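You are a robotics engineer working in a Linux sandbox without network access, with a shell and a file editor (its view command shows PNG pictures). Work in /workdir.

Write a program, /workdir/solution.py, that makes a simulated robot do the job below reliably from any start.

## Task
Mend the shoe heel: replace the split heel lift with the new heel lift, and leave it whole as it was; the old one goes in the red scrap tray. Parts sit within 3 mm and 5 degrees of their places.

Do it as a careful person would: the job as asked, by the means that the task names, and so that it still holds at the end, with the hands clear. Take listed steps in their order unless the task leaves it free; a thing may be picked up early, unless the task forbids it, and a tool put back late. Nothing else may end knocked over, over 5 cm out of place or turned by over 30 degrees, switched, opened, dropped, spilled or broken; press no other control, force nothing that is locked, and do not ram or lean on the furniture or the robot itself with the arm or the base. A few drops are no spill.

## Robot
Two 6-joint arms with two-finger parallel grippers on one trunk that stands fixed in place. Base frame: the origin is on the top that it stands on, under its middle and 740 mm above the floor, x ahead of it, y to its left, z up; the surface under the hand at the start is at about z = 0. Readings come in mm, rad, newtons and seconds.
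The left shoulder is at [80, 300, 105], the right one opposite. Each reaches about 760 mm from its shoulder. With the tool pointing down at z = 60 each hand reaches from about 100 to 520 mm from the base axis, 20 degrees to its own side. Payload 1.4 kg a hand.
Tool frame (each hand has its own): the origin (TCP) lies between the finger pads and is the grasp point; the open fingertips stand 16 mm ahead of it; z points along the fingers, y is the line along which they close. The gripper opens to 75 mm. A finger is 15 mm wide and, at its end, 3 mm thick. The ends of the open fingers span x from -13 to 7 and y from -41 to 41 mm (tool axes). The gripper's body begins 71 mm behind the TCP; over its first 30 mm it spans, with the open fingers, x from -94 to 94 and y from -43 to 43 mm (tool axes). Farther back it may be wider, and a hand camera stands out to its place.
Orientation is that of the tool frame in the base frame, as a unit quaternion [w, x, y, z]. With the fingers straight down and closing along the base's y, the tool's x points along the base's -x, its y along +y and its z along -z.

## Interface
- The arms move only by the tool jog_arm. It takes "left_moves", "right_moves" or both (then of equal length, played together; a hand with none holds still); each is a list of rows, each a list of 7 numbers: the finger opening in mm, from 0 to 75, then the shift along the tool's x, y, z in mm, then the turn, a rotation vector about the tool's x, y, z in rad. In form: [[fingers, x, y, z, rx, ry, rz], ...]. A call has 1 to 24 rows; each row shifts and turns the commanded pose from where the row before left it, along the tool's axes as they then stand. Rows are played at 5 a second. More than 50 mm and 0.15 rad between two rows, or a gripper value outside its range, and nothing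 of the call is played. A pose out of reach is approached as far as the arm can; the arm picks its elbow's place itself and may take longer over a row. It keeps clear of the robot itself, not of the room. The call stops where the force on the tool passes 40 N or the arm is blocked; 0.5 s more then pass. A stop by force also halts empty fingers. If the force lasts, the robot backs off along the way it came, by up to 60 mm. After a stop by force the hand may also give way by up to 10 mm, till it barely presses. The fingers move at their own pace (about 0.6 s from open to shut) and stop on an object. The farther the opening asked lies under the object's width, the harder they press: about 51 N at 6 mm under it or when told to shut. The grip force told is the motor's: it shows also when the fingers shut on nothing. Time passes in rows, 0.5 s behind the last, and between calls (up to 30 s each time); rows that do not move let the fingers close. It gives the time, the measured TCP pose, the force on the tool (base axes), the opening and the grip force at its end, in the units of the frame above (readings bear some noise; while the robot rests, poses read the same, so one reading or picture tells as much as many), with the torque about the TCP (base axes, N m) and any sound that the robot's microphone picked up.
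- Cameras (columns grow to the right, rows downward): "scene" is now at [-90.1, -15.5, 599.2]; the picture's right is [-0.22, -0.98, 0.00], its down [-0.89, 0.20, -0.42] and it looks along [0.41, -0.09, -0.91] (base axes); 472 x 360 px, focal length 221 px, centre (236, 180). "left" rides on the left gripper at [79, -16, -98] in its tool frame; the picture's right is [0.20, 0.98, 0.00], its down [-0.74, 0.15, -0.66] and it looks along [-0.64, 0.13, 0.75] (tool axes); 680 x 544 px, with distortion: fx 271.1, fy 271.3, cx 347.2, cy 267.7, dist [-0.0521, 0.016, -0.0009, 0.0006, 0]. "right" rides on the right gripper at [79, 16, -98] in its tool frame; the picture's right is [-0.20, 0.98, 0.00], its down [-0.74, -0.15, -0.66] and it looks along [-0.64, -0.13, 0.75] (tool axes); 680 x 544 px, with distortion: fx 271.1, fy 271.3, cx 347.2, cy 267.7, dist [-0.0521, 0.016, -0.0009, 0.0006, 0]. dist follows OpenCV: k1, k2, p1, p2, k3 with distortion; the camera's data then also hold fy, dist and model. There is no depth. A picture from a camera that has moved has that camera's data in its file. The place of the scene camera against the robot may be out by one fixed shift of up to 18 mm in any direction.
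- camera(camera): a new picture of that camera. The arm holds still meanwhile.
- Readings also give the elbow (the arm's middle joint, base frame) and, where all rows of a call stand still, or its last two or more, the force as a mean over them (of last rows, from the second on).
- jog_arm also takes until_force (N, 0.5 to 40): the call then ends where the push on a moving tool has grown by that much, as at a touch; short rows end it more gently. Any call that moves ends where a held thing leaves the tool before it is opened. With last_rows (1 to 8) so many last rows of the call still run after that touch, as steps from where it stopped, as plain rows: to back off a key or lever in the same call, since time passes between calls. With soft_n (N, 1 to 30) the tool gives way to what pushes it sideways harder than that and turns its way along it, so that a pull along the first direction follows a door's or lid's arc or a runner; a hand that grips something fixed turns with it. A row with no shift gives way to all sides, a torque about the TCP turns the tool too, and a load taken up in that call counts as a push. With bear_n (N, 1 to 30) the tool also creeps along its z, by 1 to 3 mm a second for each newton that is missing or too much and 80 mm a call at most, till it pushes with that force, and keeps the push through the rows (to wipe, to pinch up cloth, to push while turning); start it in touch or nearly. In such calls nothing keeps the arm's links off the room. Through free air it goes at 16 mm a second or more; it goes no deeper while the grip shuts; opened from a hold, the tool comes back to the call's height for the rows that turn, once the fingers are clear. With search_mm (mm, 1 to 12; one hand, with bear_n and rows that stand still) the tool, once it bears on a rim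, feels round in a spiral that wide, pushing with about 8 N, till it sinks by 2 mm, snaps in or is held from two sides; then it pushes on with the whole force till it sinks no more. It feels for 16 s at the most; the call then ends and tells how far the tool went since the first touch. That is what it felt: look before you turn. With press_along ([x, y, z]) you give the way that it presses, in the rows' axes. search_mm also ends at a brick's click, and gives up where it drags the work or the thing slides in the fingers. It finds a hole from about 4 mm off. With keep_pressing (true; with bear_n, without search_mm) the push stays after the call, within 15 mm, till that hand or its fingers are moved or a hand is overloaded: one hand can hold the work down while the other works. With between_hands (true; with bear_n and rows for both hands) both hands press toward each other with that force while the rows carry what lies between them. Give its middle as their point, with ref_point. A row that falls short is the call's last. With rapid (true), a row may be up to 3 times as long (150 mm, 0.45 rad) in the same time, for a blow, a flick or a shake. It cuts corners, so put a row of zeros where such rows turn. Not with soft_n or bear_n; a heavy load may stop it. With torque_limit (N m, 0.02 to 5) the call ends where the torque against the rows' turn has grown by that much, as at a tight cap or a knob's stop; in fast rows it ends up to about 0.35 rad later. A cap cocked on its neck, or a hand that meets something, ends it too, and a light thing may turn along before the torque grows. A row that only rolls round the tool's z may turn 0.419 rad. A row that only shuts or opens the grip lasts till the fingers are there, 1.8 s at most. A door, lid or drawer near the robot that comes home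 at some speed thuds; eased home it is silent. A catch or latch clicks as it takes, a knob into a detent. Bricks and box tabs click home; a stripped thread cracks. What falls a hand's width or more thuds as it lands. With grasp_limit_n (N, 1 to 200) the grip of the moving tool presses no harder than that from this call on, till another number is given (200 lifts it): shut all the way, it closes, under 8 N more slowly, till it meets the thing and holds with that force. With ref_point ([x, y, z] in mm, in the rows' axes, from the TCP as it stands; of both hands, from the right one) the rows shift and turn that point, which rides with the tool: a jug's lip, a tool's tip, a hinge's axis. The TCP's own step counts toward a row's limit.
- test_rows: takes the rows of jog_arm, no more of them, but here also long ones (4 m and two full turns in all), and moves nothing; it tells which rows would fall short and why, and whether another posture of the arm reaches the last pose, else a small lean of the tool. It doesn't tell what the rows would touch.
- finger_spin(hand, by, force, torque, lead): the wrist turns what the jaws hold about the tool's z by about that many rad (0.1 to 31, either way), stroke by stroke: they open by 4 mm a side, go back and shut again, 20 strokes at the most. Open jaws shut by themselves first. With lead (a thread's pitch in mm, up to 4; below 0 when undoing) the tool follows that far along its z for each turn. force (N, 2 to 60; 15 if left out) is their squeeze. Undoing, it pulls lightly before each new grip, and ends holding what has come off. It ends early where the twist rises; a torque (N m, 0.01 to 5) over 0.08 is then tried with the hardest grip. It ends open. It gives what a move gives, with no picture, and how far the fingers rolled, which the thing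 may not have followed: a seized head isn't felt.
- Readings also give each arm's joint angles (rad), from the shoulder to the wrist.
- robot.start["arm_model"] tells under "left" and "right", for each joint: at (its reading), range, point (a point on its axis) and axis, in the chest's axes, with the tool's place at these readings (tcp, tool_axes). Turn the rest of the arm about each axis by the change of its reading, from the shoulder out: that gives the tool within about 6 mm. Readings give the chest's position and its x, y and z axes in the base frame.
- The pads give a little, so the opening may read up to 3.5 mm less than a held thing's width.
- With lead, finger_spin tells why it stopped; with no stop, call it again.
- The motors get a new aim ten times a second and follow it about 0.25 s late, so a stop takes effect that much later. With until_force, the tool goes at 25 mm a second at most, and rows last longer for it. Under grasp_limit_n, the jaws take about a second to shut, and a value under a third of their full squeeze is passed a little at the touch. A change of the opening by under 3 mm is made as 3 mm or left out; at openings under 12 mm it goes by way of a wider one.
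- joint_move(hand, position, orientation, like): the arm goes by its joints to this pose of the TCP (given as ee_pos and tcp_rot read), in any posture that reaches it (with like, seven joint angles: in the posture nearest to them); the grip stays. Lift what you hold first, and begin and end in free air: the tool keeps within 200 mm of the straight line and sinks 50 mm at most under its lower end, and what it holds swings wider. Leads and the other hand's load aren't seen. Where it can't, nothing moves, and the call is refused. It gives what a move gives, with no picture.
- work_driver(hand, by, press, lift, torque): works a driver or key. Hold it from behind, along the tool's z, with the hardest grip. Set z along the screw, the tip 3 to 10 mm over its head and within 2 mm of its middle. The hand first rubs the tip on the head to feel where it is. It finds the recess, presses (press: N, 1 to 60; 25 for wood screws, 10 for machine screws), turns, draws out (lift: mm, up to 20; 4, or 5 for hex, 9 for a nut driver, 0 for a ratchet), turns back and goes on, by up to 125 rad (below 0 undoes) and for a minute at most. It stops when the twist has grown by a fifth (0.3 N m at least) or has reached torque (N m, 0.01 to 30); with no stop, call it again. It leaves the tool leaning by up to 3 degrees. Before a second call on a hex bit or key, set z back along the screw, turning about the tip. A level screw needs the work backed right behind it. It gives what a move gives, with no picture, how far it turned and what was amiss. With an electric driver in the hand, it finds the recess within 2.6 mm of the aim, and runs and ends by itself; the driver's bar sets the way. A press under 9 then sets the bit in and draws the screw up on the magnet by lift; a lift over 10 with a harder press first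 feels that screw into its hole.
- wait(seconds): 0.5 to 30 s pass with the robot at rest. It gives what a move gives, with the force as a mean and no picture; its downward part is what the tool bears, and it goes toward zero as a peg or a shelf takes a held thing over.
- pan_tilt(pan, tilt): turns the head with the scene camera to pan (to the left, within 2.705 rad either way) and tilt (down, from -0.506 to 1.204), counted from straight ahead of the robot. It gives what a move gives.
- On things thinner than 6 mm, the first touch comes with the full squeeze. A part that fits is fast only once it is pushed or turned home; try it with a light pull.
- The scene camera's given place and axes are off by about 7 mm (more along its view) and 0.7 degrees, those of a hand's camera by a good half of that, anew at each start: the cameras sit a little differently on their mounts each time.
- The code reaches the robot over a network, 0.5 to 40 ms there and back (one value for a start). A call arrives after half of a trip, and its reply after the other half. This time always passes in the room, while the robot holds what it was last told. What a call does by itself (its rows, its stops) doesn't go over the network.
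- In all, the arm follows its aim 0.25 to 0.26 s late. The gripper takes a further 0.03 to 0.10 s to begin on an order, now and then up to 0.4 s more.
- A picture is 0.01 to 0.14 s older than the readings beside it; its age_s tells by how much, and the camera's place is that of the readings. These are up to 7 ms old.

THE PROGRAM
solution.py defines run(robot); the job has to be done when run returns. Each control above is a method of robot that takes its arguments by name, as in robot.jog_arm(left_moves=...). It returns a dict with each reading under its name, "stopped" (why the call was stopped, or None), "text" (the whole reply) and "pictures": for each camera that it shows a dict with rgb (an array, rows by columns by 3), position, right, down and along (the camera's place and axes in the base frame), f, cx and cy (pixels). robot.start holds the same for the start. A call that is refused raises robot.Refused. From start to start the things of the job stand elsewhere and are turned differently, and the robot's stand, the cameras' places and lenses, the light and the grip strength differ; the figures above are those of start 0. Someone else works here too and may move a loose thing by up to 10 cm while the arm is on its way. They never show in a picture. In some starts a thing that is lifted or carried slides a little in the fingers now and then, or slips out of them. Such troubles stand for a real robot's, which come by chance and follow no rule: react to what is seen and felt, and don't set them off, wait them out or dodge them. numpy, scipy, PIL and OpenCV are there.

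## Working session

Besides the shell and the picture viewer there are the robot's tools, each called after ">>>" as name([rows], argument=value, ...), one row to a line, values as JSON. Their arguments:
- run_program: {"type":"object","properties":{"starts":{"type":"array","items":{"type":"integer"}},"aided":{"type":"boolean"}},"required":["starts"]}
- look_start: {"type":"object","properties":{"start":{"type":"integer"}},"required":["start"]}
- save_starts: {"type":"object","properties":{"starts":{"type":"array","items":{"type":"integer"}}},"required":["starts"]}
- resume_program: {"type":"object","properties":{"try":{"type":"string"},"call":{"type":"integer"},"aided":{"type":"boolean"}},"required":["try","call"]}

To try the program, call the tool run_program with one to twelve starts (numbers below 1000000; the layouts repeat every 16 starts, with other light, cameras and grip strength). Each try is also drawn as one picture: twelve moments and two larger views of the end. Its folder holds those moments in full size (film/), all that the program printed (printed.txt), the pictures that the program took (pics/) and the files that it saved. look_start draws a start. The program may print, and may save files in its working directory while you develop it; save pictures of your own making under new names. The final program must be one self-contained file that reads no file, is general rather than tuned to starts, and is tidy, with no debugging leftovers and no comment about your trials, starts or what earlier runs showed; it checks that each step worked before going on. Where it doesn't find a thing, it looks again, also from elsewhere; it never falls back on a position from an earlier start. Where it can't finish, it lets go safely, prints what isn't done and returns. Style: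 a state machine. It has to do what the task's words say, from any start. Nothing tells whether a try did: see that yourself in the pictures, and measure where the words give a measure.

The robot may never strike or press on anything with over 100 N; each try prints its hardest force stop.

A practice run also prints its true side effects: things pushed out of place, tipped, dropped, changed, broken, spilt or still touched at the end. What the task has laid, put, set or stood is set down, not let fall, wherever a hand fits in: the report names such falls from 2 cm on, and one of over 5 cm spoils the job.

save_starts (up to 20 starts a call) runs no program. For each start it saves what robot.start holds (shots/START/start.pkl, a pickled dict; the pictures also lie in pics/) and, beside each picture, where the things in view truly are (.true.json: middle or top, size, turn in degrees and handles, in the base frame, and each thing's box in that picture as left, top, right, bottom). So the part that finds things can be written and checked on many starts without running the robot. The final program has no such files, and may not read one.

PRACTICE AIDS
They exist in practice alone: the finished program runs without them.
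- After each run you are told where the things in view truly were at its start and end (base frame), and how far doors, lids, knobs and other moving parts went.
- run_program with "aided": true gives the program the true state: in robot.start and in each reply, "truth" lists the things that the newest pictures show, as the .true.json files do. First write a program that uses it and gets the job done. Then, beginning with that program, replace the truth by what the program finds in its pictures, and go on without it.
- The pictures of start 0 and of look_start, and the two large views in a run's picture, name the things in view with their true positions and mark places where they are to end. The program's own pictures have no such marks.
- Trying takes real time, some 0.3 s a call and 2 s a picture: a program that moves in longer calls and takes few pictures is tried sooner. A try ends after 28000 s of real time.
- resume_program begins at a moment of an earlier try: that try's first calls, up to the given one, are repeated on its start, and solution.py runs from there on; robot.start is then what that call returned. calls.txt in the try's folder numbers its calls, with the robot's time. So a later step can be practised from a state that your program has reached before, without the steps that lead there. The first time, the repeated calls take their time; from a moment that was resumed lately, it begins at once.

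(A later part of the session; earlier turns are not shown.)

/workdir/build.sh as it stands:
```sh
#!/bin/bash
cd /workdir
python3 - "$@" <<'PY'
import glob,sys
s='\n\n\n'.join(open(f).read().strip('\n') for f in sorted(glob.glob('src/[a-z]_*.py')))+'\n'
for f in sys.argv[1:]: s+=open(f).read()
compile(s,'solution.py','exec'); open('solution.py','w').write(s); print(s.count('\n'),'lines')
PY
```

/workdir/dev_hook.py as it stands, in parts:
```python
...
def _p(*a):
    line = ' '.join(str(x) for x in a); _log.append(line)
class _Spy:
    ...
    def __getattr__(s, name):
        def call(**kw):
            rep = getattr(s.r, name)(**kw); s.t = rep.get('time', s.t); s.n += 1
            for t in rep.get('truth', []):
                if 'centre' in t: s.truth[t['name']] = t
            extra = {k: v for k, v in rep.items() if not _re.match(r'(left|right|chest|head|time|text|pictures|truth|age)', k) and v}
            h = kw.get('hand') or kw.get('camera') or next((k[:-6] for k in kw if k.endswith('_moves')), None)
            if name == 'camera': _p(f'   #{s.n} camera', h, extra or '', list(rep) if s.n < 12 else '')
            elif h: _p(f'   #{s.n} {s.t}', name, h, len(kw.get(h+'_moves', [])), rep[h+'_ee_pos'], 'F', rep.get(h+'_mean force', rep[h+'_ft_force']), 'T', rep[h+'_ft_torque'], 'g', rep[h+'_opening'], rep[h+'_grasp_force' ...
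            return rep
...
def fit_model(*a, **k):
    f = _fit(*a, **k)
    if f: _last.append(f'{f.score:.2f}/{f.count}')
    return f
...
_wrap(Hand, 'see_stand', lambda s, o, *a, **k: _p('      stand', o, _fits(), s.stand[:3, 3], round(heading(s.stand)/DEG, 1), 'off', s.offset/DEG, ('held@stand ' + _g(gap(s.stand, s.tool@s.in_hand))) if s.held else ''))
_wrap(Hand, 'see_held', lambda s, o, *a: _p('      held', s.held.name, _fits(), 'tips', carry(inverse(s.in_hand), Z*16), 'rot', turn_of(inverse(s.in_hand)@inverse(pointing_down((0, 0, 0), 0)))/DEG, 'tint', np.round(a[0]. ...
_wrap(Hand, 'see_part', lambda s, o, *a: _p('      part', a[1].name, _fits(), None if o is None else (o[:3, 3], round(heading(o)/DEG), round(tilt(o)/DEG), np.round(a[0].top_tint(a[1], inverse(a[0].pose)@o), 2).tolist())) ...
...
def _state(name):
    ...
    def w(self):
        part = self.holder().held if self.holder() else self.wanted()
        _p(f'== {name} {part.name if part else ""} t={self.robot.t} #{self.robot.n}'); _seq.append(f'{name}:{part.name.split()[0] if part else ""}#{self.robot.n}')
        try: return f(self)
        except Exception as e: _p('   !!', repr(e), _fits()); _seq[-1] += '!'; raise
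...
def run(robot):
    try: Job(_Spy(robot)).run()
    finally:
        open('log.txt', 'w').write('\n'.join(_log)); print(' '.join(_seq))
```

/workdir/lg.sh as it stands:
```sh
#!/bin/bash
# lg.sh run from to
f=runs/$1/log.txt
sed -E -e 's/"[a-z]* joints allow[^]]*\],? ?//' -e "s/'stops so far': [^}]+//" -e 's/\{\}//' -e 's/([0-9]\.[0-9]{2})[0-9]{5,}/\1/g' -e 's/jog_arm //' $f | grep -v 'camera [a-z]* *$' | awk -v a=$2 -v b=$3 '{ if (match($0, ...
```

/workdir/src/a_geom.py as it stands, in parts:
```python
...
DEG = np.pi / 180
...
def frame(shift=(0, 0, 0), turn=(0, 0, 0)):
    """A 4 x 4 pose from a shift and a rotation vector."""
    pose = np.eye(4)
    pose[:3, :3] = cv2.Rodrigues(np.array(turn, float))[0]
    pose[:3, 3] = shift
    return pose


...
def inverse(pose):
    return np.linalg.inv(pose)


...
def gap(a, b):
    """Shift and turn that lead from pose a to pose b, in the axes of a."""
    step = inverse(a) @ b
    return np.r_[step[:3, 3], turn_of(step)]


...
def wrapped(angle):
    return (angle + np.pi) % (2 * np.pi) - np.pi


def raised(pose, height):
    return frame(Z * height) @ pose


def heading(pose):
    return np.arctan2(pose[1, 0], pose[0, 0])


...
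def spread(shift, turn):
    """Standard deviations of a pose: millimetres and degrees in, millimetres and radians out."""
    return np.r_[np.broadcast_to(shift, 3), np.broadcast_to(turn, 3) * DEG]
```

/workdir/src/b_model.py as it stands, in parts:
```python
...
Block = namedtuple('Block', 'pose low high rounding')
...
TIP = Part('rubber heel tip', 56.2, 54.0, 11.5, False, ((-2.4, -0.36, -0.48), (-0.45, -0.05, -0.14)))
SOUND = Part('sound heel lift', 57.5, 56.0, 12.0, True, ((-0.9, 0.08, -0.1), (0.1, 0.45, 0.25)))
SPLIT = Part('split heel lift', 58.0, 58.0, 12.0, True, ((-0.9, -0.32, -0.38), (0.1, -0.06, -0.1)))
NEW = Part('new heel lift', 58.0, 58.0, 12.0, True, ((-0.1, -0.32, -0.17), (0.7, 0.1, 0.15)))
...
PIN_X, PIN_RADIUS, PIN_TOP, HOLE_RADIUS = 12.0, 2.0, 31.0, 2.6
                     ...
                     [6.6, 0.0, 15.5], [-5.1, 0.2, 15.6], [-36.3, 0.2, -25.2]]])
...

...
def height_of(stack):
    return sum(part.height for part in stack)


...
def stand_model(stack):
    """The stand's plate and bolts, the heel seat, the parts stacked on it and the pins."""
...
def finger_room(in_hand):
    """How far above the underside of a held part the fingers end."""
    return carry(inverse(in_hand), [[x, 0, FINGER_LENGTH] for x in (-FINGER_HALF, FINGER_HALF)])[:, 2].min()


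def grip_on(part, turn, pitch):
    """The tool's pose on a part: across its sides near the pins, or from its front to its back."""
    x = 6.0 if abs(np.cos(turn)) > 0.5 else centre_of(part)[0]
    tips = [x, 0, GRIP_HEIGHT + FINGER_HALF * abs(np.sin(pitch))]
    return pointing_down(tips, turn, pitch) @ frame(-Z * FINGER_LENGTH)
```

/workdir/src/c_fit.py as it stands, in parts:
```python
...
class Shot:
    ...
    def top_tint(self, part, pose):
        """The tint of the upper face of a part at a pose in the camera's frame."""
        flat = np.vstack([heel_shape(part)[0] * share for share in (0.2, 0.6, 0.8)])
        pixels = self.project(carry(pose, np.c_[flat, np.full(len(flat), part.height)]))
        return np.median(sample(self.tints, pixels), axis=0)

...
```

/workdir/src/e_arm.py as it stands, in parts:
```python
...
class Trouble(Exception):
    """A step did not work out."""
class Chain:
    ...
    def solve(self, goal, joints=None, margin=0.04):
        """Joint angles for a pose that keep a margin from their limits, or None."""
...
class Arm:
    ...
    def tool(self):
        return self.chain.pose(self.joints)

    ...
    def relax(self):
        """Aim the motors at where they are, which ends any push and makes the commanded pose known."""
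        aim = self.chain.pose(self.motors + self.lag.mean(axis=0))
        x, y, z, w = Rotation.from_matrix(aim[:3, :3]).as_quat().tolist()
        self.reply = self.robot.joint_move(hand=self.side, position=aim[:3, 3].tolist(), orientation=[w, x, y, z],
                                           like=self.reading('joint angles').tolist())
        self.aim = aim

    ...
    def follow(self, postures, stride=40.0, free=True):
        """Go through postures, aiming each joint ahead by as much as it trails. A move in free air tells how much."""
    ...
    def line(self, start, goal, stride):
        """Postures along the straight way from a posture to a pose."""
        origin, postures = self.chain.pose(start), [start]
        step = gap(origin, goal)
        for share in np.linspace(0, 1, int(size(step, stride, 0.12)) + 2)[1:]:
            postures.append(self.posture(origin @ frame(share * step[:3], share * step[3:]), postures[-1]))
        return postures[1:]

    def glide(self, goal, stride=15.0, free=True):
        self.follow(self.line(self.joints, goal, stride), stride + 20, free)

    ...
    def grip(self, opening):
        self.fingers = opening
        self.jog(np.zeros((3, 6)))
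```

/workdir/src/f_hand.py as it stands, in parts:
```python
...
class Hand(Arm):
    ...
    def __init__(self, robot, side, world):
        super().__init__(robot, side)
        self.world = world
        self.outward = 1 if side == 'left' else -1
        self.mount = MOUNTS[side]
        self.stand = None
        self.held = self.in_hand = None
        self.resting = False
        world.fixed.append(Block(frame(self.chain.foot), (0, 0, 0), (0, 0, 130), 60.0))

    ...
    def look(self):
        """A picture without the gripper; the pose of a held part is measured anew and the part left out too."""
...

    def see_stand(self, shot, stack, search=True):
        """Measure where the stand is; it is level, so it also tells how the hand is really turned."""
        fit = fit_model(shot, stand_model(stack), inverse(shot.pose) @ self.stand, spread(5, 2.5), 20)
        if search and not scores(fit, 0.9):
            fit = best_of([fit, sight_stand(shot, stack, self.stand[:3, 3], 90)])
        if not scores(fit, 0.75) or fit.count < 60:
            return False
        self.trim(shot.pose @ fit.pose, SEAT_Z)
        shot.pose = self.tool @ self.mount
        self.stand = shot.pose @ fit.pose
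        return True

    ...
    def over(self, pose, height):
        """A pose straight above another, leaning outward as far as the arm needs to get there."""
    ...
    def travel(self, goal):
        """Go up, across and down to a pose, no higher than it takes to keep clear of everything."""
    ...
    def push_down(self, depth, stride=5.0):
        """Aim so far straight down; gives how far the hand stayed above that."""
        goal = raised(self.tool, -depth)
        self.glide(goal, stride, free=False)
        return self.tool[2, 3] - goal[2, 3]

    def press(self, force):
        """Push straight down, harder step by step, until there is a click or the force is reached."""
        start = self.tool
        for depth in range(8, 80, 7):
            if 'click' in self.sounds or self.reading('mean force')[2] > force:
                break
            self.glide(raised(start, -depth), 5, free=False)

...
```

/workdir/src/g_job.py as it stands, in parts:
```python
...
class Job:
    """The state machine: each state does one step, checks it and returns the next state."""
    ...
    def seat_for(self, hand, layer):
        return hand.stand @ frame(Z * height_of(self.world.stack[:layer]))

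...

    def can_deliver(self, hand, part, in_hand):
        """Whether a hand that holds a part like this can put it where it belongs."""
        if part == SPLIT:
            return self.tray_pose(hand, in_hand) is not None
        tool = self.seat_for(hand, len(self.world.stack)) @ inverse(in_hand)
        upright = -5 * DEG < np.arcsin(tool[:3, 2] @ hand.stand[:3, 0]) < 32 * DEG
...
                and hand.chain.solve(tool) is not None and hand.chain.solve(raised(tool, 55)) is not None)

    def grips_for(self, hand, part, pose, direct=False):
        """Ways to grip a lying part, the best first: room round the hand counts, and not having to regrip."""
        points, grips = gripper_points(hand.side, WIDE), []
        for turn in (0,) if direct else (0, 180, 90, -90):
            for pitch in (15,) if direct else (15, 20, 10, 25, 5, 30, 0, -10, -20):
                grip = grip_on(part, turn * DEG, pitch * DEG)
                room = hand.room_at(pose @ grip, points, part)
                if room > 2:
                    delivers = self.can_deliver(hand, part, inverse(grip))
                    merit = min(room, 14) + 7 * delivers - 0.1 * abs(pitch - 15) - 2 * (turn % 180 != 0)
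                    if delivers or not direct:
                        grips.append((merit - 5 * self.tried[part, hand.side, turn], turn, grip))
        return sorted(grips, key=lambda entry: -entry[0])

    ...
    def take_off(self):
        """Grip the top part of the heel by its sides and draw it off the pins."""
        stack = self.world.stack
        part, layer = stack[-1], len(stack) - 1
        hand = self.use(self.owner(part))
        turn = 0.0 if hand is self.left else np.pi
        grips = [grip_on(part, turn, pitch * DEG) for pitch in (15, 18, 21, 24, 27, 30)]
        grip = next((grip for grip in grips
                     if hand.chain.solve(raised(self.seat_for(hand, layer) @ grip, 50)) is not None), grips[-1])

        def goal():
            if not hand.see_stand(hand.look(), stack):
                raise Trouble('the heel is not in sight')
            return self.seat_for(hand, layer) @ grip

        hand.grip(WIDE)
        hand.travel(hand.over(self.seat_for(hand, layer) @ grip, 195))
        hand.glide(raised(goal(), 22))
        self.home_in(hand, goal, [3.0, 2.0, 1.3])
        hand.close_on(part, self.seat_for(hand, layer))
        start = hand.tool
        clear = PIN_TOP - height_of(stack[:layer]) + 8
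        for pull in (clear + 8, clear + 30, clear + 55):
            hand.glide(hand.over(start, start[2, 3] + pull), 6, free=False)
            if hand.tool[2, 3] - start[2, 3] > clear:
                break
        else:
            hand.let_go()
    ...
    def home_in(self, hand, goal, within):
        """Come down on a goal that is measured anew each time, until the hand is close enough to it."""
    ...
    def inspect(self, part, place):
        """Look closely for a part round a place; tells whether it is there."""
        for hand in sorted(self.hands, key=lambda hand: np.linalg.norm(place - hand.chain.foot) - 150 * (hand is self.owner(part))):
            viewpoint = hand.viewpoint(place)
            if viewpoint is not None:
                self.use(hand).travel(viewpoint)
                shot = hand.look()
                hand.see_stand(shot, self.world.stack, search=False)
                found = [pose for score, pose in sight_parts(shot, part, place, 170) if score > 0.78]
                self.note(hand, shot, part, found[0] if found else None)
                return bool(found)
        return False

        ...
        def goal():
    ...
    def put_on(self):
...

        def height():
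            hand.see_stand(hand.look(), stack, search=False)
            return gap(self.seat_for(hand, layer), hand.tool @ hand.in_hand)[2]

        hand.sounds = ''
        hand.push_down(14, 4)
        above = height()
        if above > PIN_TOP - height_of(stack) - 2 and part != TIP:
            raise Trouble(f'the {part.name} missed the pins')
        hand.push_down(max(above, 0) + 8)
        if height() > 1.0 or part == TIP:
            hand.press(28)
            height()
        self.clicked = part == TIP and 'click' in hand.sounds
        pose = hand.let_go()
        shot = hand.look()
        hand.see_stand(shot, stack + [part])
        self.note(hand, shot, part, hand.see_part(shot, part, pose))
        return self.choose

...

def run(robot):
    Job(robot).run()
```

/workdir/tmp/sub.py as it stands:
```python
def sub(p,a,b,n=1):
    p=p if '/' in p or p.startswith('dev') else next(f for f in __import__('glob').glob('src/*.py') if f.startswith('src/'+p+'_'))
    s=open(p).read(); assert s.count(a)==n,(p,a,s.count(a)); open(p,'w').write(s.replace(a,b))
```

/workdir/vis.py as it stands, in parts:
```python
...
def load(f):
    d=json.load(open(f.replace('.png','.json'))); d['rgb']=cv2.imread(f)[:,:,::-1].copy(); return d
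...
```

```bash
cd /workdir; python3 - <<'E'
exec(open('tmp/sub.py').read())
# grip heights
sub('b',"FINGER_LENGTH, FINGER_HALF, GRIP_HEIGHT = 16.0, 6.5, 3.8","FINGER_LENGTH, FINGER_HALF = 16.0, 6.5\nLOOSE_GRIP_ROOM, STACK_GRIP_ROOM = 1.8, 3.0")
sub('b',"def grip_on(part, turn, pitch):","def grip_on(part, turn, pitch, room=LOOSE_GRIP_ROOM):")
sub('b',"tips = [x, 0, GRIP_HEIGHT +","tips = [x, 0, room +")
sub('g',"grips = [grip_on(part, turn, pitch * DEG) for pitch in (15,","grips = [grip_on(part, turn, pitch * DEG, STACK_GRIP_ROOM) for pitch in (15,")
# reach
sub('g',"""        tool = self.seat_for(hand, len(self.world.stack)) @ inverse(in_hand)
        upright = -5 * DEG < np.arcsin(tool[:3, 2] @ hand.stand[:3, 0]) < 32 * DEG
        return (hand is self.left and upright and finger_room(in_hand) > 0.5 and abs(wrapped(heading(inverse(in_hand)) - np.pi)) < 20 * DEG
                and hand.chain.solve(tool) is not None and hand.chain.solve(raised(tool, 55)) is not None)
""","""        grip = inverse(in_hand)
        return (hand is self.left and finger_room(in_hand) > -1 and -5 * DEG < np.arcsin(grip[0, 2]) < 32 * DEG
                and abs(wrapped(heading(grip) - np.pi)) < 20 * DEG
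                and all(hand.chain.solve(raised(hand.stand @ grip, height)) is not None
                        for height in (0, PIN_TOP + 18 + spare)))
""")
sub('g',"def can_deliver(self, hand, part, in_hand):","def can_deliver(self, hand, part, in_hand, spare=0.0):")
sub('g',"delivers = self.can_deliver(hand, part, inverse(grip))","delivers = self.can_deliver(hand, part, inverse(grip), 15)")
sub('g',"for pitch in (15,) if direct else (15,","for pitch in (15, 20, 25) if direct else (15,")
# stand looks
sub('f','''    def see_stand(self, shot, stack, search=True):
        """Measure where the stand is; it is level, so it also tells how the hand is really turned."""
        fit = fit_model(shot, stand_model(stack), inverse(shot.pose) @ self.stand, spread(5, 2.5), 20)
''','''    def see_stand(self, shot, stack, doubt=2.5, search=False):
        """Measure where the stand is; it is level, so it also tells how the hand is really turned."""
        guess = inverse(shot.pose) @ self.stand
        fit = fit_model(shot, stand_model(stack), guess, spread(2 + doubt, [doubt, doubt, 2]), 10 + 4 * doubt)
''')
sub('g',"stack, search=False)","stack)",2+1) if False else None
s=open('src/g_job.py').read().replace(", search=False)",")"); open('src/g_job.py','w').write(s)
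sub('g',"""        def goal():
            if not hand.see_stand(hand.look(), stack):
                raise Trouble('the heel is not in sight')
            return self.seat_for(hand, layer) @ grip
""","""        def goal(doubt=0.4):
            if not hand.see_stand(hand.look(), stack, doubt, search=doubt > 1):
                raise Trouble('the heel is not in sight')
            return self.seat_for(hand, layer) @ grip
""")
sub('g',"hand.glide(raised(goal(), 22))\n        self.home_in(hand, goal, [3.0, 2.0, 1.3])\n","hand.glide(raised(goal(2.5), 22))\n        self.home_in(hand, goal, [3.0, 2.0, 1.3])\n        hand.at_heel = hand.offset, hand.stand\n")
sub('f',"        self.stand = None\n","        self.stand = self.at_heel = None\n")
sub('g',"if not hand.see_stand(hand.look(), stack):\n            raise Trouble('the heel does not","if not hand.see_stand(hand.look(), stack, 0.8):\n            raise Trouble('the heel does not")
sub('g',"""        def goal():
            if not hand.see_stand(hand.look(), stack):
                raise Trouble('the heel is not in sight')
            return hand.stand @ frame(Z * (PIN_TOP + 3)) @ inverse(hand.in_hand)

        hand.travel(hand.over(hand.stand @ inverse(hand.in_hand), 195))
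        goal()
""","""        def goal(doubt=0.4):
            if not hand.see_stand(hand.look(), stack, doubt):
                raise Trouble('the heel is not in sight')
            return hand.stand @ frame(Z * (PIN_TOP + 3)) @ inverse(hand.in_hand)

        hand.offset, hand.stand = hand.at_heel
        hand.travel(hand.over(hand.stand @ inverse(hand.in_hand), 195))
        goal(0.8)
""")
sub('g',"""            hand.see_stand(hand.look(), stack)
            return gap(""","""            hand.see_stand(hand.look(), stack, 0.6)
            return gap(""")
sub('g',"height_of(stack) - 2 and part != TIP","height_of(stack) - 4")
sub('g',"'click' in hand.sounds","'snap' in hand.sounds")
sub('f',"'click' in self.sounds","'snap' in self.sounds")
# hook
sub('dev_hook.py',"""        _p(f'== {name}""","""        _save(self); _p(f'== {name}""")
sub('dev_hook.py',"""def run(robot):
    try: Job(_Spy(robot)).run()
""","""import pickle as _pk
_PARTS = {p.name: p for p in (TIP, SOUND, SPLIT, NEW)}
def _enc(x):
    if isinstance(x, Part): return ('#P', x.name)
    if isinstance(x, Block): return ('#B', tuple(x))
    if isinstance(x, dict): return ('#C' if isinstance(x, Counter) else '#D', [(_enc(k), _enc(v)) for k, v in x.items() if k not in ('pictures', 'truth')])
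    if isinstance(x, (list, tuple, set)): return ('#' + type(x).__name__, [_enc(v) for v in x])
    return x
def _dec(x):
    if not isinstance(x, tuple): return x
    t, v = x
    if t == '#P': return _PARTS[v]
    if t == '#B': return Block(*v)
    if t in ('#D', '#C'): return (Counter if t == '#C' else dict)({_dec(k): _dec(w) for k, w in v})
    return {'#list': list, '#tuple': tuple, '#set': set}[t](_dec(w) for w in v)
_states = {}
def _own(o): return _enc({k: v for k, v in vars(o).items() if k not in ('robot', 'world', 'chain', 'left', 'right', 'hands')})
def _save(job): _states[job.robot.n] = _pk.dumps((_enc(job.robot.start), [_own(o) for o in (job, job.world, job.left, job.right)]))
RESUME = FIRST = None
def run(robot):
    spy = _Spy(robot)
    if RESUME:
        start, own = _pk.loads(RESUME[1]); spy.start = _dec(start); spy.n = RESUME[0]
    job = Job(spy)
    if RESUME:
        for o, d in zip((job, job.world, job.left, job.right), own): vars(o).update(_dec(d))
        job.survey = job.choose
    try: FIRST(job) if FIRST else job.run()
""")
sub('dev_hook.py',"open('log.txt', 'w')","_pk.dump(_states, open('states.pkl', 'wb')); open('log.txt', 'w')")
sub('dev_hook.py',"|truth|age)'","|truth|age|stops)'")
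sub('dev_hook.py',", list(rep) if s.n < 12 else '')",")")
sub('dev_hook.py',"np.round(a[0].top_tint(s.held, inverse(s.mount)@s.in_hand), 2).tolist()","[round(float(v), 2) for v in a[0].top_tint(s.held, inverse(s.mount)@s.in_hand)]")
E
cat > resume.sh <<'E'
#!/bin/bash
# resume.sh run call [extra hook]
cd /workdir
python3 - "$1" "$2" <<'PY'
import pickle,sys
s=pickle.load(open(f'runs/{sys.argv[1]}/states.pkl','rb')); n=int(sys.argv[2])
open('tmp/resume_hook.py','w').write(f'\nRESUME = ({n}, {s[n]!r})\n')
PY
./build.sh dev_hook.py tmp/resume_hook.py $3
E
chmod +x resume.sh; ./build.sh dev_hook.py
```

```text
1445 lines
```

>>> run_program(starts=[1,9], aided=true)

```text
start 1: the program ran to its end; ended at 271 s after 208 calls; force stops 0; side effects: heel lift is still touched; picture: runs/018_start1/film.png
truly, at the start (base frame, mm): new heel lift middle [216.0, 308.0, 6.0], turned 168.0 degrees; sound heel lift middle [250.0, 171.0, 120.0], turned -90.0 degrees; rubber heel tip middle [250.0, 170.0, 132.0], turned -90.0 degrees; split heel lift middle [250.0, 171.0, 108.0], turned -90.0 degrees; red scrap tray top [320.0, -200.0, 4.0], turned -90.0 degrees; red scrap tray middle [320.0, -200.0, 15.0], turned -90.0 degrees; mended loafer middle [578.0, -287.0, 44.0], turned -82.0 degrees; lift board middle [310.0, 400.0, 8.0], turned -90.0 degrees; narrow heel lift middle [312.0, 450.0, 22.0], turned 0.0 degrees; leaflet middle [520.0, 474.0, 133.0], turned -99.0 degrees; mended loafer middle [682.0, -273.0, 44.0], turned -82.0 degrees
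truly, at the end (base frame, mm): new heel lift middle [250.0, 171.0, 108.0], turned -90.0 degrees; sound heel lift middle [248.0, 173.0, 138.0], turned -90.0 degrees; rubber heel tip middle [180.0, 560.0, 6.0], turned 64.0 degrees; split heel lift middle [331.0, -200.0, 10.0], turned -160.0 degrees; red scrap tray top [320.0, -200.0, 4.0], turned -90.0 degrees; lift board middle [310.0, 400.0, 8.0], turned -90.0 degrees; narrow heel lift middle [312.0, 450.0, 22.0], turned 0.0 degrees; red scrap tray middle [320.0, -200.0, 15.0], turned -90.0 degrees; leaflet middle [520.0, 474.0, 133.0], turned -99.0 degrees
put_on: the sound heel lift missed the pins
put_on: the sound heel lift missed the pins
put_on: the sound heel lift missed the pins
put_on: the sound heel lift missed the pins
put_on: the sound heel lift missed the pins
put_on: the sound heel lift missed the pins
Not done.
survey:rubber#0 take_off:rubber#10 park:rubber#22 take_off:sound#31 park:sound#43 take_off:split#52 scrap:split#73 pick_up:new#87 park:new#99 pick_up:new#109 put_on:new#120 pick_up:sound#133 put_on:sound#147! recover:sound#161 put_on:sound#163! recover:sound#170 put_on:sound#172! recover:sound#181 put_on:sound#183! recover:sound#190 put_on:sound#192! recover:sound#199 put_on:sound#201!

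start 9: the program ran to its end; ended at 261 s after 202 calls; force stops 0; side effects: heel lift is still touched; picture: runs/018_start9/film.png
truly, at the start (base frame, mm): new heel lift middle [215.0, 220.0, 6.0], turned -91.0 degrees; sound heel lift middle [250.0, 21.0, 120.0], turned -90.0 degrees; rubber heel tip middle [250.0, 20.0, 132.0], turned -90.0 degrees; split heel lift middle [250.0, 21.0, 108.0], turned -90.0 degrees; red scrap tray top [320.0, -350.0, 4.0], turned -90.0 degrees; narrow heel lift middle [312.0, 300.0, 22.0], turned 0.0 degrees; lift board middle [310.0, 250.0, 8.0], turned -90.0 degrees; red scrap tray middle [320.0, -350.0, 15.0], turned -90.0 degrees; leaflet middle [635.0, 338.0, 133.0], turned -87.0 degrees; mended loafer middle [578.0, -437.0, 44.0], turned -82.0 degrees; mended loafer middle [682.0, -423.0, 44.0], turned -82.0 degrees
truly, at the end (base frame, mm): new heel lift middle [250.0, 21.0, 108.0], turned -90.0 degrees; sound heel lift middle [248.0, 23.0, 138.0], turned -90.0 degrees; split heel lift middle [321.0, -355.0, 10.0], turned 166.0 degrees; red scrap tray top [320.0, -350.0, 4.0], turned -90.0 degrees; lift board middle [310.0, 250.0, 8.0], turned -90.0 degrees; narrow heel lift middle [312.0, 300.0, 22.0], turned 0.0 degrees; red scrap tray middle [320.0, -350.0, 15.0], turned -90.0 degrees
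pick_up: the sound heel lift is not where it was
put_on: the sound heel lift missed the pins
put_on: the sound heel lift missed the pins
put_on: the sound heel lift missed the pins
put_on: the sound heel lift missed the pins
put_on: the sound heel lift missed the pins
Not done.
survey:rubber#0 take_off:rubber#10 park:rubber#26 take_off:sound#35 park:sound#49 take_off:split#58 scrap:split#75 pick_up:new#87 put_on:new#99 pick_up:sound#124! recover:sound#129 pick_up:sound#132 put_on:sound#143! recover:sound#152 put_on:sound#154! recover:sound#169 put_on:sound#171! recover:sound#178 put_on:sound#180! recover:sound#189 put_on:sound#191!
```

```bash
cd /workdir; cat > lg2.sh <<'E'
#!/bin/bash
./lg.sh "$@" | grep -v "stand False" | sed -E 's/ T \[[^]]*\]//; s/ tint \[[^]]*\]//; s/(heel lift|heel tip)//; s/  +/ /g; s/array//'
E
chmod +x lg2.sh; ./lg2.sh 018_start1 147 181; echo; ./lg2.sh 018_start9 124 152
```

```text
== put_on sound t=214.6 #147
 #148 220.0 left 24 [276.7, 205.0, 183.7] F [0.4, -0.9, -2.5] g 55.1 60.4 
 #149 221.3 left 4 [250.1, 171.9, 193.4] F [-0.03, -0.12, -2.1] g 55.1 59.9 
 held sound 0.92/83 tips [ 3.8 -0.6 4.4] rot [ -0.4 -14.1 -0.4]
 stand True 0.97/134 [255.2 171.8 101.9] -89.6 off [ 0. -0.1 -0.3 -0.7 0.5 -0.1] held@stand [ 0.6 -0.1 73.5] [ 0.3 -0.2 -0.4]
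 held sound 0.92/83 tips [ 3.7 -0.7 4.4] rot [ -0.2 -14.1 -0.3]
 stand True 0.96/134 [255.2 171.9 102. ] -89.6 off [ 0. -0.2 -0.3 -0.7 0.5 -0.1] held@stand [ 0.7 -0.2 73.4] [ 0.1 -0.2 -0.5]
 #152 223.4 left 6 [253.7, 171.8, 154.2] F [1.79, -1.32, 1.29] g 55.1 60.1 
 approach err [ 3.8 -1.3 0.1]
 held sound 0.91/83 tips [ 3.8 -0.6 4.4] rot [ -0. -14.2 -0.5]
 stand True 0.96/110 [256.3 171.7 102. ] -89.2 off [ 0. -0.1 -0.3 -0.7 0.5 -0.1] held@stand [ 1.2 2.8 33.8] [ 0.3 -0.2 -0.2]
 #154 225.2 left 6 [252.6, 172.5, 154.1] F [1.11, -1.61, 1.01] g 55.1 60.5 
 approach err [ 1.1 -0.3 -0.5]
 held sound 0.90/83 tips [ 4. -0.6 4.3] rot [ 0.1 -14.2 -0.5]
 stand True 0.96/110 [256. 171.4 102. ] -89.2 off [ 0. -0.1 -0.3 -0.8 0.4 -0.1] held@stand [ 0.2 1.7 33.8] [ 0.3 -0.2 -0.1]
 #156 227.1 left 6 [252.1, 172.4, 153.5] F [1.14, -1.78, 1.32] g 55.1 60.1 
 approach err [ 0.9 -0.5 -0.3]
 held sound 0.91/83 tips [ 4. -0.6 4.3] rot [ -0.1 -14.2 -0.6]
 stand True 0.96/109 [255.8 171.5 102. ] -89.2 off [ 0. -0.1 -0.2 -0.8 0.5 -0.1] held@stand [ 0.4 1. 33.2] [0.1 0.1 0.3]
 #158 229.0 left 6 [250.6, 172.7, 154.8] F [1.3, -1.54, 1.2] g 55.1 59.8 
 approach err [-0.5 0.9 0.5]
 held sound 0.91/83 tips [ 3.9 -0.6 4.3] rot [ -0.1 -14.2 -0.5]
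 stand True 0.95/109 [255.9 171.9 102. ] -89.1 off [ 0. -0.1 -0.3 -0.8 0.4 -0.1] held@stand [-0.1 -0.3 34.5] [ 0.3 -0.2 -0.1]
 #160 230.9 left 6 [249.4, 174.1, 148.9] F [0.32, -0.36, 6.81] g 55.1 60.2 
 push (14, 4) 7.9 lag [ 1. 2. 31. -36. -2. 1.]
 held sound 0.91/83 tips [ 3.8 -0.6 4.4] rot [ -0.2 -14.2 -0.7]
 stand True 0.96/109 [256.7 171.2 102. ] -89.1 off [ 0. -0.1 -0.3 -0.9 0.3 -0.1] held@stand [-1. -1.4 28.6] [ 1.4 -1. 0.1]
 !! Trouble('the sound missed the pins') 
== recover sound t=230.9 #161
 #162 231.8 joint_move left 0 [249.3, 174.2, 149.1] F [-0.7, 0.4, 0.3] g 55.1 60.1 
 #163 233.5 left 6 [250.7, 172.9, 191.3] F [-1.34, 1.15, -2.16] g 55.1 59.8 
== put_on sound t=233.5 #163
 #164 234.6 left 3 [252.8, 170.7, 191.8] F [-1.29, 1.38, -2.51] g 55.1 59.5 
 held sound 0.94/83 tips [ 3.9 -0.6 4.3] rot [ -0.1 -14.2 -0.5]
 stand True 0.96/133 [255.5 171.5 101.9] -89.5 off [ 0. -0.2 -0.4 -0.7 0.5 -0.1] held@stand [ 1.7 2. 72. ] [-0.5 0.5 -0. ]
 held sound 0.92/83 tips [ 3.9 -0.6 4.3] rot [ -0.1 -14.2 -0.5]
 stand True 0.96/133 [255.4 171.6 102. ] -89.5 off [ 0. -0.2 -0.4 -0.7 0.5 -0.1] held@stand [ 1.6 2. 72. ] [-0.5 0.5 0. ]
 #167 236.7 left 6 [250.6, 171.9, 153.5] F [1.6, -1.41, 1.52] g 55.1 59.4 
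 approach err [ 0.2 -0.9 0.3]
 held sound 0.92/83 tips [ 3.9 -0.7 4.3] rot [ 0.1 -14.1 -0.5]
 stand True 0.96/108 [255.9 171.7 102.1] -89.1 off [ 0. -0.1 -0.3 -0.7 0.5 -0.1] held@stand [ 0.7 -0.7 33.2] [-0.5 -0.1 -0.3]
 #169 238.6 left 6 [248.8, 172.0, 148.7] F [0.81, -0.03, 8.45] g 55.1 59.7 
 push (14, 4) 9.4 lag [ -4. 11. 30. -32. -1. 1.]
 held sound 0.91/83 tips [ 4. -0.6 4.2] rot [ -0.1 -14.2 -0.6]
 stand True 0.97/108 [256.2 170.1 102. ] -89.3 off [ 0. -0.1 -0.3 -0.8 0.4 -0.1] held@stand [ 0.1 -1.6 29. ] [ 1.3 -1.2 -0.2]
 !! Trouble('the sound missed the pins') 
== recover sound t=238.6 #170
 #171 239.5 joint_move left 0 [248.7, 171.9, 149.0] F [0.4, 1.1, 0.8] g 55.1 60.0 
 #172 241.2 left 6 [248.5, 172.8, 193.4] F [-1.38, 0.98, -2.16] g 55.1 59.9 
== put_on sound t=241.2 #172
 #173 242.3 left 3 [250.5, 171.7, 193.0] F [-1.39, 1.56, -2.66] g 55.1 60.3 
 held sound 0.92/83 tips [ 3.7 -0.6 4.4] rot [ 0.1 -14.1 -0.4]
 stand True 0.95/133 [255.7 171.7 101.9] -89.5 off [ 0. -0.2 -0.4 -0.8 0.3 -0.1] held@stand [ 1.4 -0.6 73.1] [-0.3 0.1 0.1]
 held sound 0.90/83 tips [ 3.9 -0.7 4.3] rot [ -0.1 -14.2 -0.4]
 stand True 0.97/133 [255.6 171.8 102. ] -89.5 off [ 0. -0.2 -0.4 -0.7 0.3 -0.1] held@stand [ 1.2 -0.6 73.4] [-0.2 0.2 0.1]
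 #176 244.4 left 6 [249.9, 173.6, 153.2] F [1.29, -1.81, 0.95] g 55.1 59.7 
 approach err [-1. 0.4 -0.2]
 held sound 0.91/83 tips [ 3.9 -0.6 4.3] rot [ 0.1 -14.2 -0.4]
 stand True 0.97/110 [255.9 171.3 102.1] -89.3 off [ 0. -0.1 -0.3 -0.8 0.4 -0.1] held@stand [-1.2 -1.4 33.1] [-0.1 0.2 -0.2]
 #178 246.3 left 6 [250.5, 172.3, 154.2] F [1.11, -1.14, 1.17] g 55.1 60.0 
 approach err [-0.9 -0.3 -0.5]
 held sound 0.90/83 tips [ 4. -0.6 4.2] rot [ 0.1 -14.2 -0.5]
 stand True 0.96/111 [255.8 171.3 102. ] -89.3 off [ 0. -0.2 -0.3 -0.8 0.5 -0.1] held@stand [ 0.2 -0.6 34. ] [-0.1 -0. 0. ]
 #180 248.2 left 6 [249.8, 172.8, 148.8] F [0.35, -0.54, 7.57] g 55.1 60.0 
 push (14, 4) 8.8 lag [ 0. 0. 36. -41. -2. -1.]
 held sound 0.91/83 tips [ 4. -0.7 4.3] rot [ -0.1 -14.2 -0.5]
 stand True 0.97/109 [256.4 170.8 102. ] -89.2 off [ 0. -0.2 -0.4 -0.9 0.3 -0.1] held@stand [-0.4 -1.2 28.9] [ 1. -0.8 0.1]
 !! Trouble('the sound missed the pins') 
== recover sound t=248.2 #181

== pick_up sound t=181.7 #124
 #125 187.3 left 24 [259.4, 552.5, 160.9] F [-0.5, 0.1, 0.7] g 75.0 0.0 
 #126 188.9 left 5 [260.1, 554.3, 95.9] F [0.07, 0.41, 0.72] g 75.0 0.0 
 inspect sound [276.3 556.8 2. ] True 0.92/82 [274.3 553.6 -0.8]
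 grips left [(21.0, 0, 15), (20.5, 0, 20), (20.5, 0, 10), (20.0, 0, 25)]
 grips right []
 #128 191.3 left 7 [276.1, 541.3, 56.9] F [-0.39, 0.42, 0.65] g 75.0 0.2 
 part sound 0.17/83 None
 !! Trouble('the sound is not where it was') 0.93/83
== recover sound t=191.3 #129
 #130 192.2 joint_move left 0 [276.1, 542.4, 57.3] F [-0.2, 1.1, 0.5] g 75.0 0.0 
 #131 193.3 left 3 [275.9, 542.5, 57.3] F [0.26, 0.01, 0.02] g 75.0 0.1 
 #132 195.1 left 6 [276.3, 542.3, 104.6] F [0.23, -0.45, -1.66] g 75.0 0.1 
== pick_up sound t=195.1 #132
 #133 196.6 left 5 [259.4, 552.0, 92.7] F [-1.51, -2.28, -1.27] g 75.0 0.1 
 inspect sound [274.3 553.6 -0.8] True 0.95/62 [333.2 598.2 -2.3]
 grips left [(21.0, 0, 15), (20.5, 0, 20), (20.5, 0, 10), (20.0, 0, 25)]
 grips right []
 #135 199.1 left 7 [334.9, 587.9, 51.4] F [0.14, 0.16, 0.8] g 75.0 0.1 
 part sound 0.90/83 (([332.7, 598.9, 0.6]), 49, 2, [-0.31, 0.20, 0.05])
 #137 200.5 left 4 [335.2, 591.4, 36.1] F [-0.44, 0.53, 1.34] g 75.0 0.0 
 part sound 0.90/83 (([333.2, 598.6, 1.5]), 49, 2, [-0.36, 0.18, 0.05])
 #139 201.9 left 4 [333.9, 589.2, 18.5] F [-0.08, -0.17, 1.73] g 75.0 0.1 
 approach err [-2.4 1. 0.6]
 part sound 0.93/83 (([332.7, 599.7, 1.3]), 48, 2, [-0.38, 0.18, 0.05])
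 #141 203.9 left 3 [334.4, 588.9, 18.0] F [-0.38, -1.37, 3.13] g 55.0 56.3 
 #142 205.7 left 6 [335.6, 588.5, 60.1] F [0.36, -0.29, -1.63] g 55.0 55.5 
 held sound 0.95/83 tips [ 5. -0.6 5.3] rot [ -0.2 -14.7 -0. ]
== put_on sound t=205.7 #143
 #144 210.9 left 23 [251.5, 23.1, 194.4] F [0.0, -0.46, -1.55] g 55.0 55.9 
 held sound 0.90/83 tips [ 5.1 -0.6 4.9] rot [ 0.1 -15.8 0.3]
 stand True 0.93/135 [264.5 28.4 102. ] -90.0 off [ 0. -0. -0.1 -1.5 3.2 -0.2] held@stand [ 4. -1.3 72.8] [-0.7 0.9 -0.2]
 held sound 0.90/83 tips [ 5.1 -0.6 5. ] rot [ -0. -15.8 0.1]
 stand True 0.93/135 [264.4 28.3 102. ] -90.0 off [ 0. -0. -0.1 -1.4 3.2 -0.2] held@stand [ 3.9 -1.2 72.8] [-0.6 0.9 -0. ]
 #147 213.0 left 6 [251.7, 26.1, 159.7] F [1.26, -2.46, 1.18] g 55.0 56.0 
 approach err [-0.7 -1. 4. ]
 held sound 0.88/83 tips [ 5.1 -0.7 5. ] rot [ 0. -15.7 0. ]
 stand True 0.94/113 [264.6 26.7 102. ] -89.8 off [ 0. -0. -0.1 -1.5 3. -0.2] held@stand [ 0.3 -0.8 38.4] [ 0.2 -0.7 -0.4]
 #149 214.9 left 6 [252.5, 26.4, 156.2] F [1.8, -2.51, 0.96] g 55.0 55.5 
 approach err [-0.3 0.4 0.7]
 held sound 0.87/83 tips [ 5. -0.7 5.1] rot [ 0.1 -15.3 0.1]
 stand True 0.94/110 [263.9 26. 102. ] -90.0 off [ 0. -0. -0.1 -1.6 2.9 -0.2] held@stand [-0.4 0.3 34.5] [ 0.1 -0.5 -0.2]
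 #151 216.8 left 6 [251.3, 27.2, 150.7] F [1.47, -1.83, 4.54] g 55.0 55.7 
 push (14, 4) 8.5 lag [ -4. -16. 33. -40. -3. -4.]
 held sound 0.88/83 tips [ 5.2 -0.6 4.9] rot [ 0.1 -15.8 -0.1]
 stand True 0.92/108 [263.8 25.5 102. ] -89.8 off [ 0. -0.1 -0.2 -1.5 2.8 -0.2] held@stand [-1.5 -0.5 29.7] [ 0.5 -0.7 -0. ]
 !! Trouble('the sound missed the pins') 
== recover sound t=216.8 #152
```

```bash
cd /workdir; ./lg2.sh 018_start1 203 210 | tail -9; ./lg2.sh 018_start9 197 210 | tail -9; python3 -c "
import json;d=json.load(open('shots/0/pics/000_scene.true.json'));print(json.dumps(d)[:900])"
```

```text
 #205 269.4 left 6 [251.0, 172.6, 153.2] F [1.57, -1.68, 1.4] g 55.1 60.0 
 approach err [ 0.3 -0.2 -0.5]
 held sound 0.91/83 tips [ 3.8 -0.6 4.4] rot [ 0.1 -14. -0.4]
 stand True 0.97/109 [255.5 171.7 102. ] -89.2 off [ 0. -0.2 -0.3 -0.7 0.4 -0.1] held@stand [-0.2 -0. 33.1] [-0.1 0.2 -0.4]
 #207 271.3 left 6 [249.6, 173.5, 148.6] F [0.28, -0.74, 8.09] g 55.1 60.5 
 push (14, 4) 9.7 lag [ -0. 6. 32. -33. -1. -0.]
 held sound 0.90/83 tips [ 3.8 -0.6 4.4] rot [ -0.1 -14. -0.5]
 stand True 0.96/108 [256.6 171.1 102. ] -89.1 off [ 0. -0.2 -0.3 -0.8 0.4 -0.1] held@stand [-0.8 -1.1 28.8] [ 1.5 -0.8 -0.3]
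 !! Trouble('the sound missed the pins') 
 #199 258.7 left 6 [251.5, 26.6, 156.0] F [1.54, -2.43, 1.29] g 55.0 55.8 
 approach err [0.7 1.3 0.2]
 held sound 0.90/83 tips [ 4.7 -0.8 5.4] rot [ -0.1 -14.9 -0.2]
 stand True 0.94/108 [264.2 26.5 102. ] -89.9 off [ 0. -0. -0.1 -1.5 2.9 -0.2] held@stand [-0.7 -0.6 34.2] [-0.3 0.5 0. ]
 #201 260.6 left 6 [250.9, 27.6, 150.6] F [0.99, -1.68, 4.88] g 55.0 55.6 
 push (14, 4) 8.8 lag [ 1. -7. 21. -27. -0. -0.]
 held sound 0.87/83 tips [ 4.8 -0.8 5.3] rot [ 0.1 -15. -0. ]
 stand True 0.94/108 [264.5 26. 102. ] -89.8 off [ 0. -0. -0.1 -1.6 2.8 -0.2] held@stand [-1.5 -1.2 29.2] [ 0.2 -0.5 -0.2]
 !! Trouble('the sound missed the pins') 
{"time_s": 0.0, "things": [{"name": "new heel lift", "centre": [407.0, 247.0, 6.0], "size": [58.0, 58.0, 12.0], "yaw": 49.0, "tilt": 0, "foot_top_z": [0.0, 12.0], "box": [106, 125, 129, 144]}, {"name": "sound heel lift", "centre": [250.0, 71.0, 120.0], "size": [57.0, 56.0, 12.0], "yaw": -90.0, "tilt": 0, "foot_top_z": [114.0, 126.0], "box": [158, 134, 182, 157]}, {"name": "rubber heel tip", "centre": [250.0, 70.0, 132.0], "size": [56.0, 54.0, 11.0], "yaw": -90.0, "tilt": 0, "foot_top_z": [127.0, 138.0], "box": [156, 132, 181, 154]}, {"name": "split heel lift", "centre": [250.0, 71.0, 108.0], "size": [58.0, 58.0, 12.0], "yaw": -90.0, "tilt": 0, "foot_top_z": [102.0, 114.0], "box": [159, 137, 183, 159]}, {"name": "red scrap tray", "top": [320.0, -300.0, 4.0], "size": [124.0, 114.0], "yaw": -90.0}, {"name": "red scrap tray", "centre": [320.0, -300.0, 15.0], "size": [140.0, 130.0, 30.0], "ya
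```

```bash
cd /workdir; cat > tmp/exp1.py <<'E'
def FIRST(job):
    hand, stack = job.left, job.world.stack
    hand.offset, hand.stand = hand.at_heel
    hand.travel(hand.over(hand.stand @ inverse(hand.in_hand), 195))
    off = [0, 0]
    def goal(doubt=0.4):
        hand.see_stand(hand.look(), stack, doubt)
        return hand.stand @ frame([*off, PIN_TOP + 3]) @ inverse(hand.in_hand)
    def where():
        goal(0.6); return gap(hand.stand, hand.tool @ hand.in_hand)[:3]
    goal(0.8)
    def search(n, mm):
        down = hand.tool[:3, :3].T @ -Z
        r = job.robot.jog_arm(left_moves=[[0, 0, 0, 0, 0, 0, 0]] * 2, bear_n=n, search_mm=mm, press_along=down.tolist())
        hand.reply = r; hand.aim = None
        return {k: v for k, v in r.items() if not _re.match(r'(left|right|chest|head|time|text|pictures|truth|age|stops)', k) and v}
    for name, o in [('slow', (0, 0)), ('slow', (0, 0)), ('slow', (0, 0)), ('search', (-1, -1)), ('search', (2.5, 0)), ('search', (0, 3)), ('search', (-3, 0))]:
        off[:] = o
        job.home_in(hand, goal, [0.9, 0.9, 1.5]); a = where(); t = job.robot.t
        if name == 'slow':
            hand.follow(hand.line(hand.joints, raised(hand.tool, -11), 0.7), 20, False); b = where()
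            print(name, a, b, round(job.robot.t - t, 1))
        else:
            hand.push_down(9, 4); b = where(); t = job.robot.t
            out = search(10, 4); c = where()
            print(name, a, b, c, round(job.robot.t - t, 1), out)
        hand.relax(); hand.glide(hand.stand @ frame(Z * 46) @ inverse(hand.in_hand) if where()[2] > 28 else raised(hand.tool, 46 - where()[2]), 8, False)
E
./resume.sh 018_start1 147 tmp/exp1.py
```

```text
1474 lines
```

>>> resume_program(try="018_start1", call=147, aided=true)

```text
start 1: the program ran to its end; ended at 347 s after 92 calls; force stops 0; side effects: heel lift is still touched; picture: runs/019_start1/film.png
truly, at the start (base frame, mm): new heel lift middle [216.0, 308.0, 6.0], turned 168.0 degrees; sound heel lift middle [250.0, 171.0, 120.0], turned -90.0 degrees; rubber heel tip middle [250.0, 170.0, 132.0], turned -90.0 degrees; split heel lift middle [250.0, 171.0, 108.0], turned -90.0 degrees; red scrap tray top [320.0, -200.0, 4.0], turned -90.0 degrees; red scrap tray middle [320.0, -200.0, 15.0], turned -90.0 degrees; mended loafer middle [578.0, -287.0, 44.0], turned -82.0 degrees; lift board middle [310.0, 400.0, 8.0], turned -90.0 degrees; narrow heel lift middle [312.0, 450.0, 22.0], turned 0.0 degrees; leaflet middle [520.0, 474.0, 133.0], turned -99.0 degrees; mended loafer middle [682.0, -273.0, 44.0], turned -82.0 degrees
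truly, at the end (base frame, mm): new heel lift middle [251.0, 171.0, 108.0], turned -90.0 degrees; sound heel lift middle [250.0, 170.0, 153.0], turned -90.0 degrees; rubber heel tip middle [180.0, 560.0, 6.0], turned 64.0 degrees; split heel lift middle [331.0, -200.0, 10.0], turned -160.0 degrees; red scrap tray top [320.0, -200.0, 4.0], turned -90.0 degrees; lift board middle [310.0, 400.0, 8.0], turned -90.0 degrees; narrow heel lift middle [312.0, 450.0, 22.0], turned 0.0 degrees; red scrap tray middle [320.0, -200.0, 15.0], turned -90.0 degrees; leaflet middle [520.0, 474.0, 133.0], turned -99.0 degrees
slow [ 0.2  0.2 33.5] [-0.2 -0.3 28.8] 4.5
slow [-0.  -0.7 33.5] [-0.3 -1.1 28.9] 4.4
slow [ 0.2  0.8 34.9] [-0.3  0.2 29. ] 4.4
search [-0.9 -1.4 33.8] [-1.4 -2.1 28.9] [ 2.3  0.1 11.6] 9.2 {'stopped': 'stopped in row 2 (left hand): it sank and bears again, or is held from two sides; the commanded pose is now the measured one', 'the left tool went since the first touch': [1.9, -3.7, -17.3], 'stopped in row 2 (left hand)': 'it sank and bears again, or is held from two sides; the commanded pose is now the measured one'}
search [ 3.1 -0.  34.1] [ 2.3 -0.2 26.5] [ 2.2  0.5 12.5] 18.7 {'the left tool went since the first touch': [0.1, 0.4, 1.1]}
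search [ 0.   2.4 33.7] [-0.3  2.2 28.9] [ 1.9  0.6 13.5] 14.8 {'stopped': 'stopped in row 2 (left hand): it sank and bears again, or is held from two sides; the commanded pose is now the measured one', 'the left tool went since the first touch': [-3.0, -2.1, -15.6], 'stopped in row 2 (left hand)': 'it sank and bears again, or is held from two sides; the commanded pose is now the measured one'}
search [-2.7  0.8 33.6] [-3.2  0.1 28.9] [ 1.8  0.3 12.8] 13.8 {'stopped': 'stopped in row 2 (left hand): it sank and bears again, or is held from two sides; the commanded pose is now the measured one', 'the left tool went since the first touch': [-0.9, -5.0, -16.3], 'stopped in row 2 (left hand)': 'it sank and bears again, or is held from two sides; the commanded pose is now the measured one'}
```

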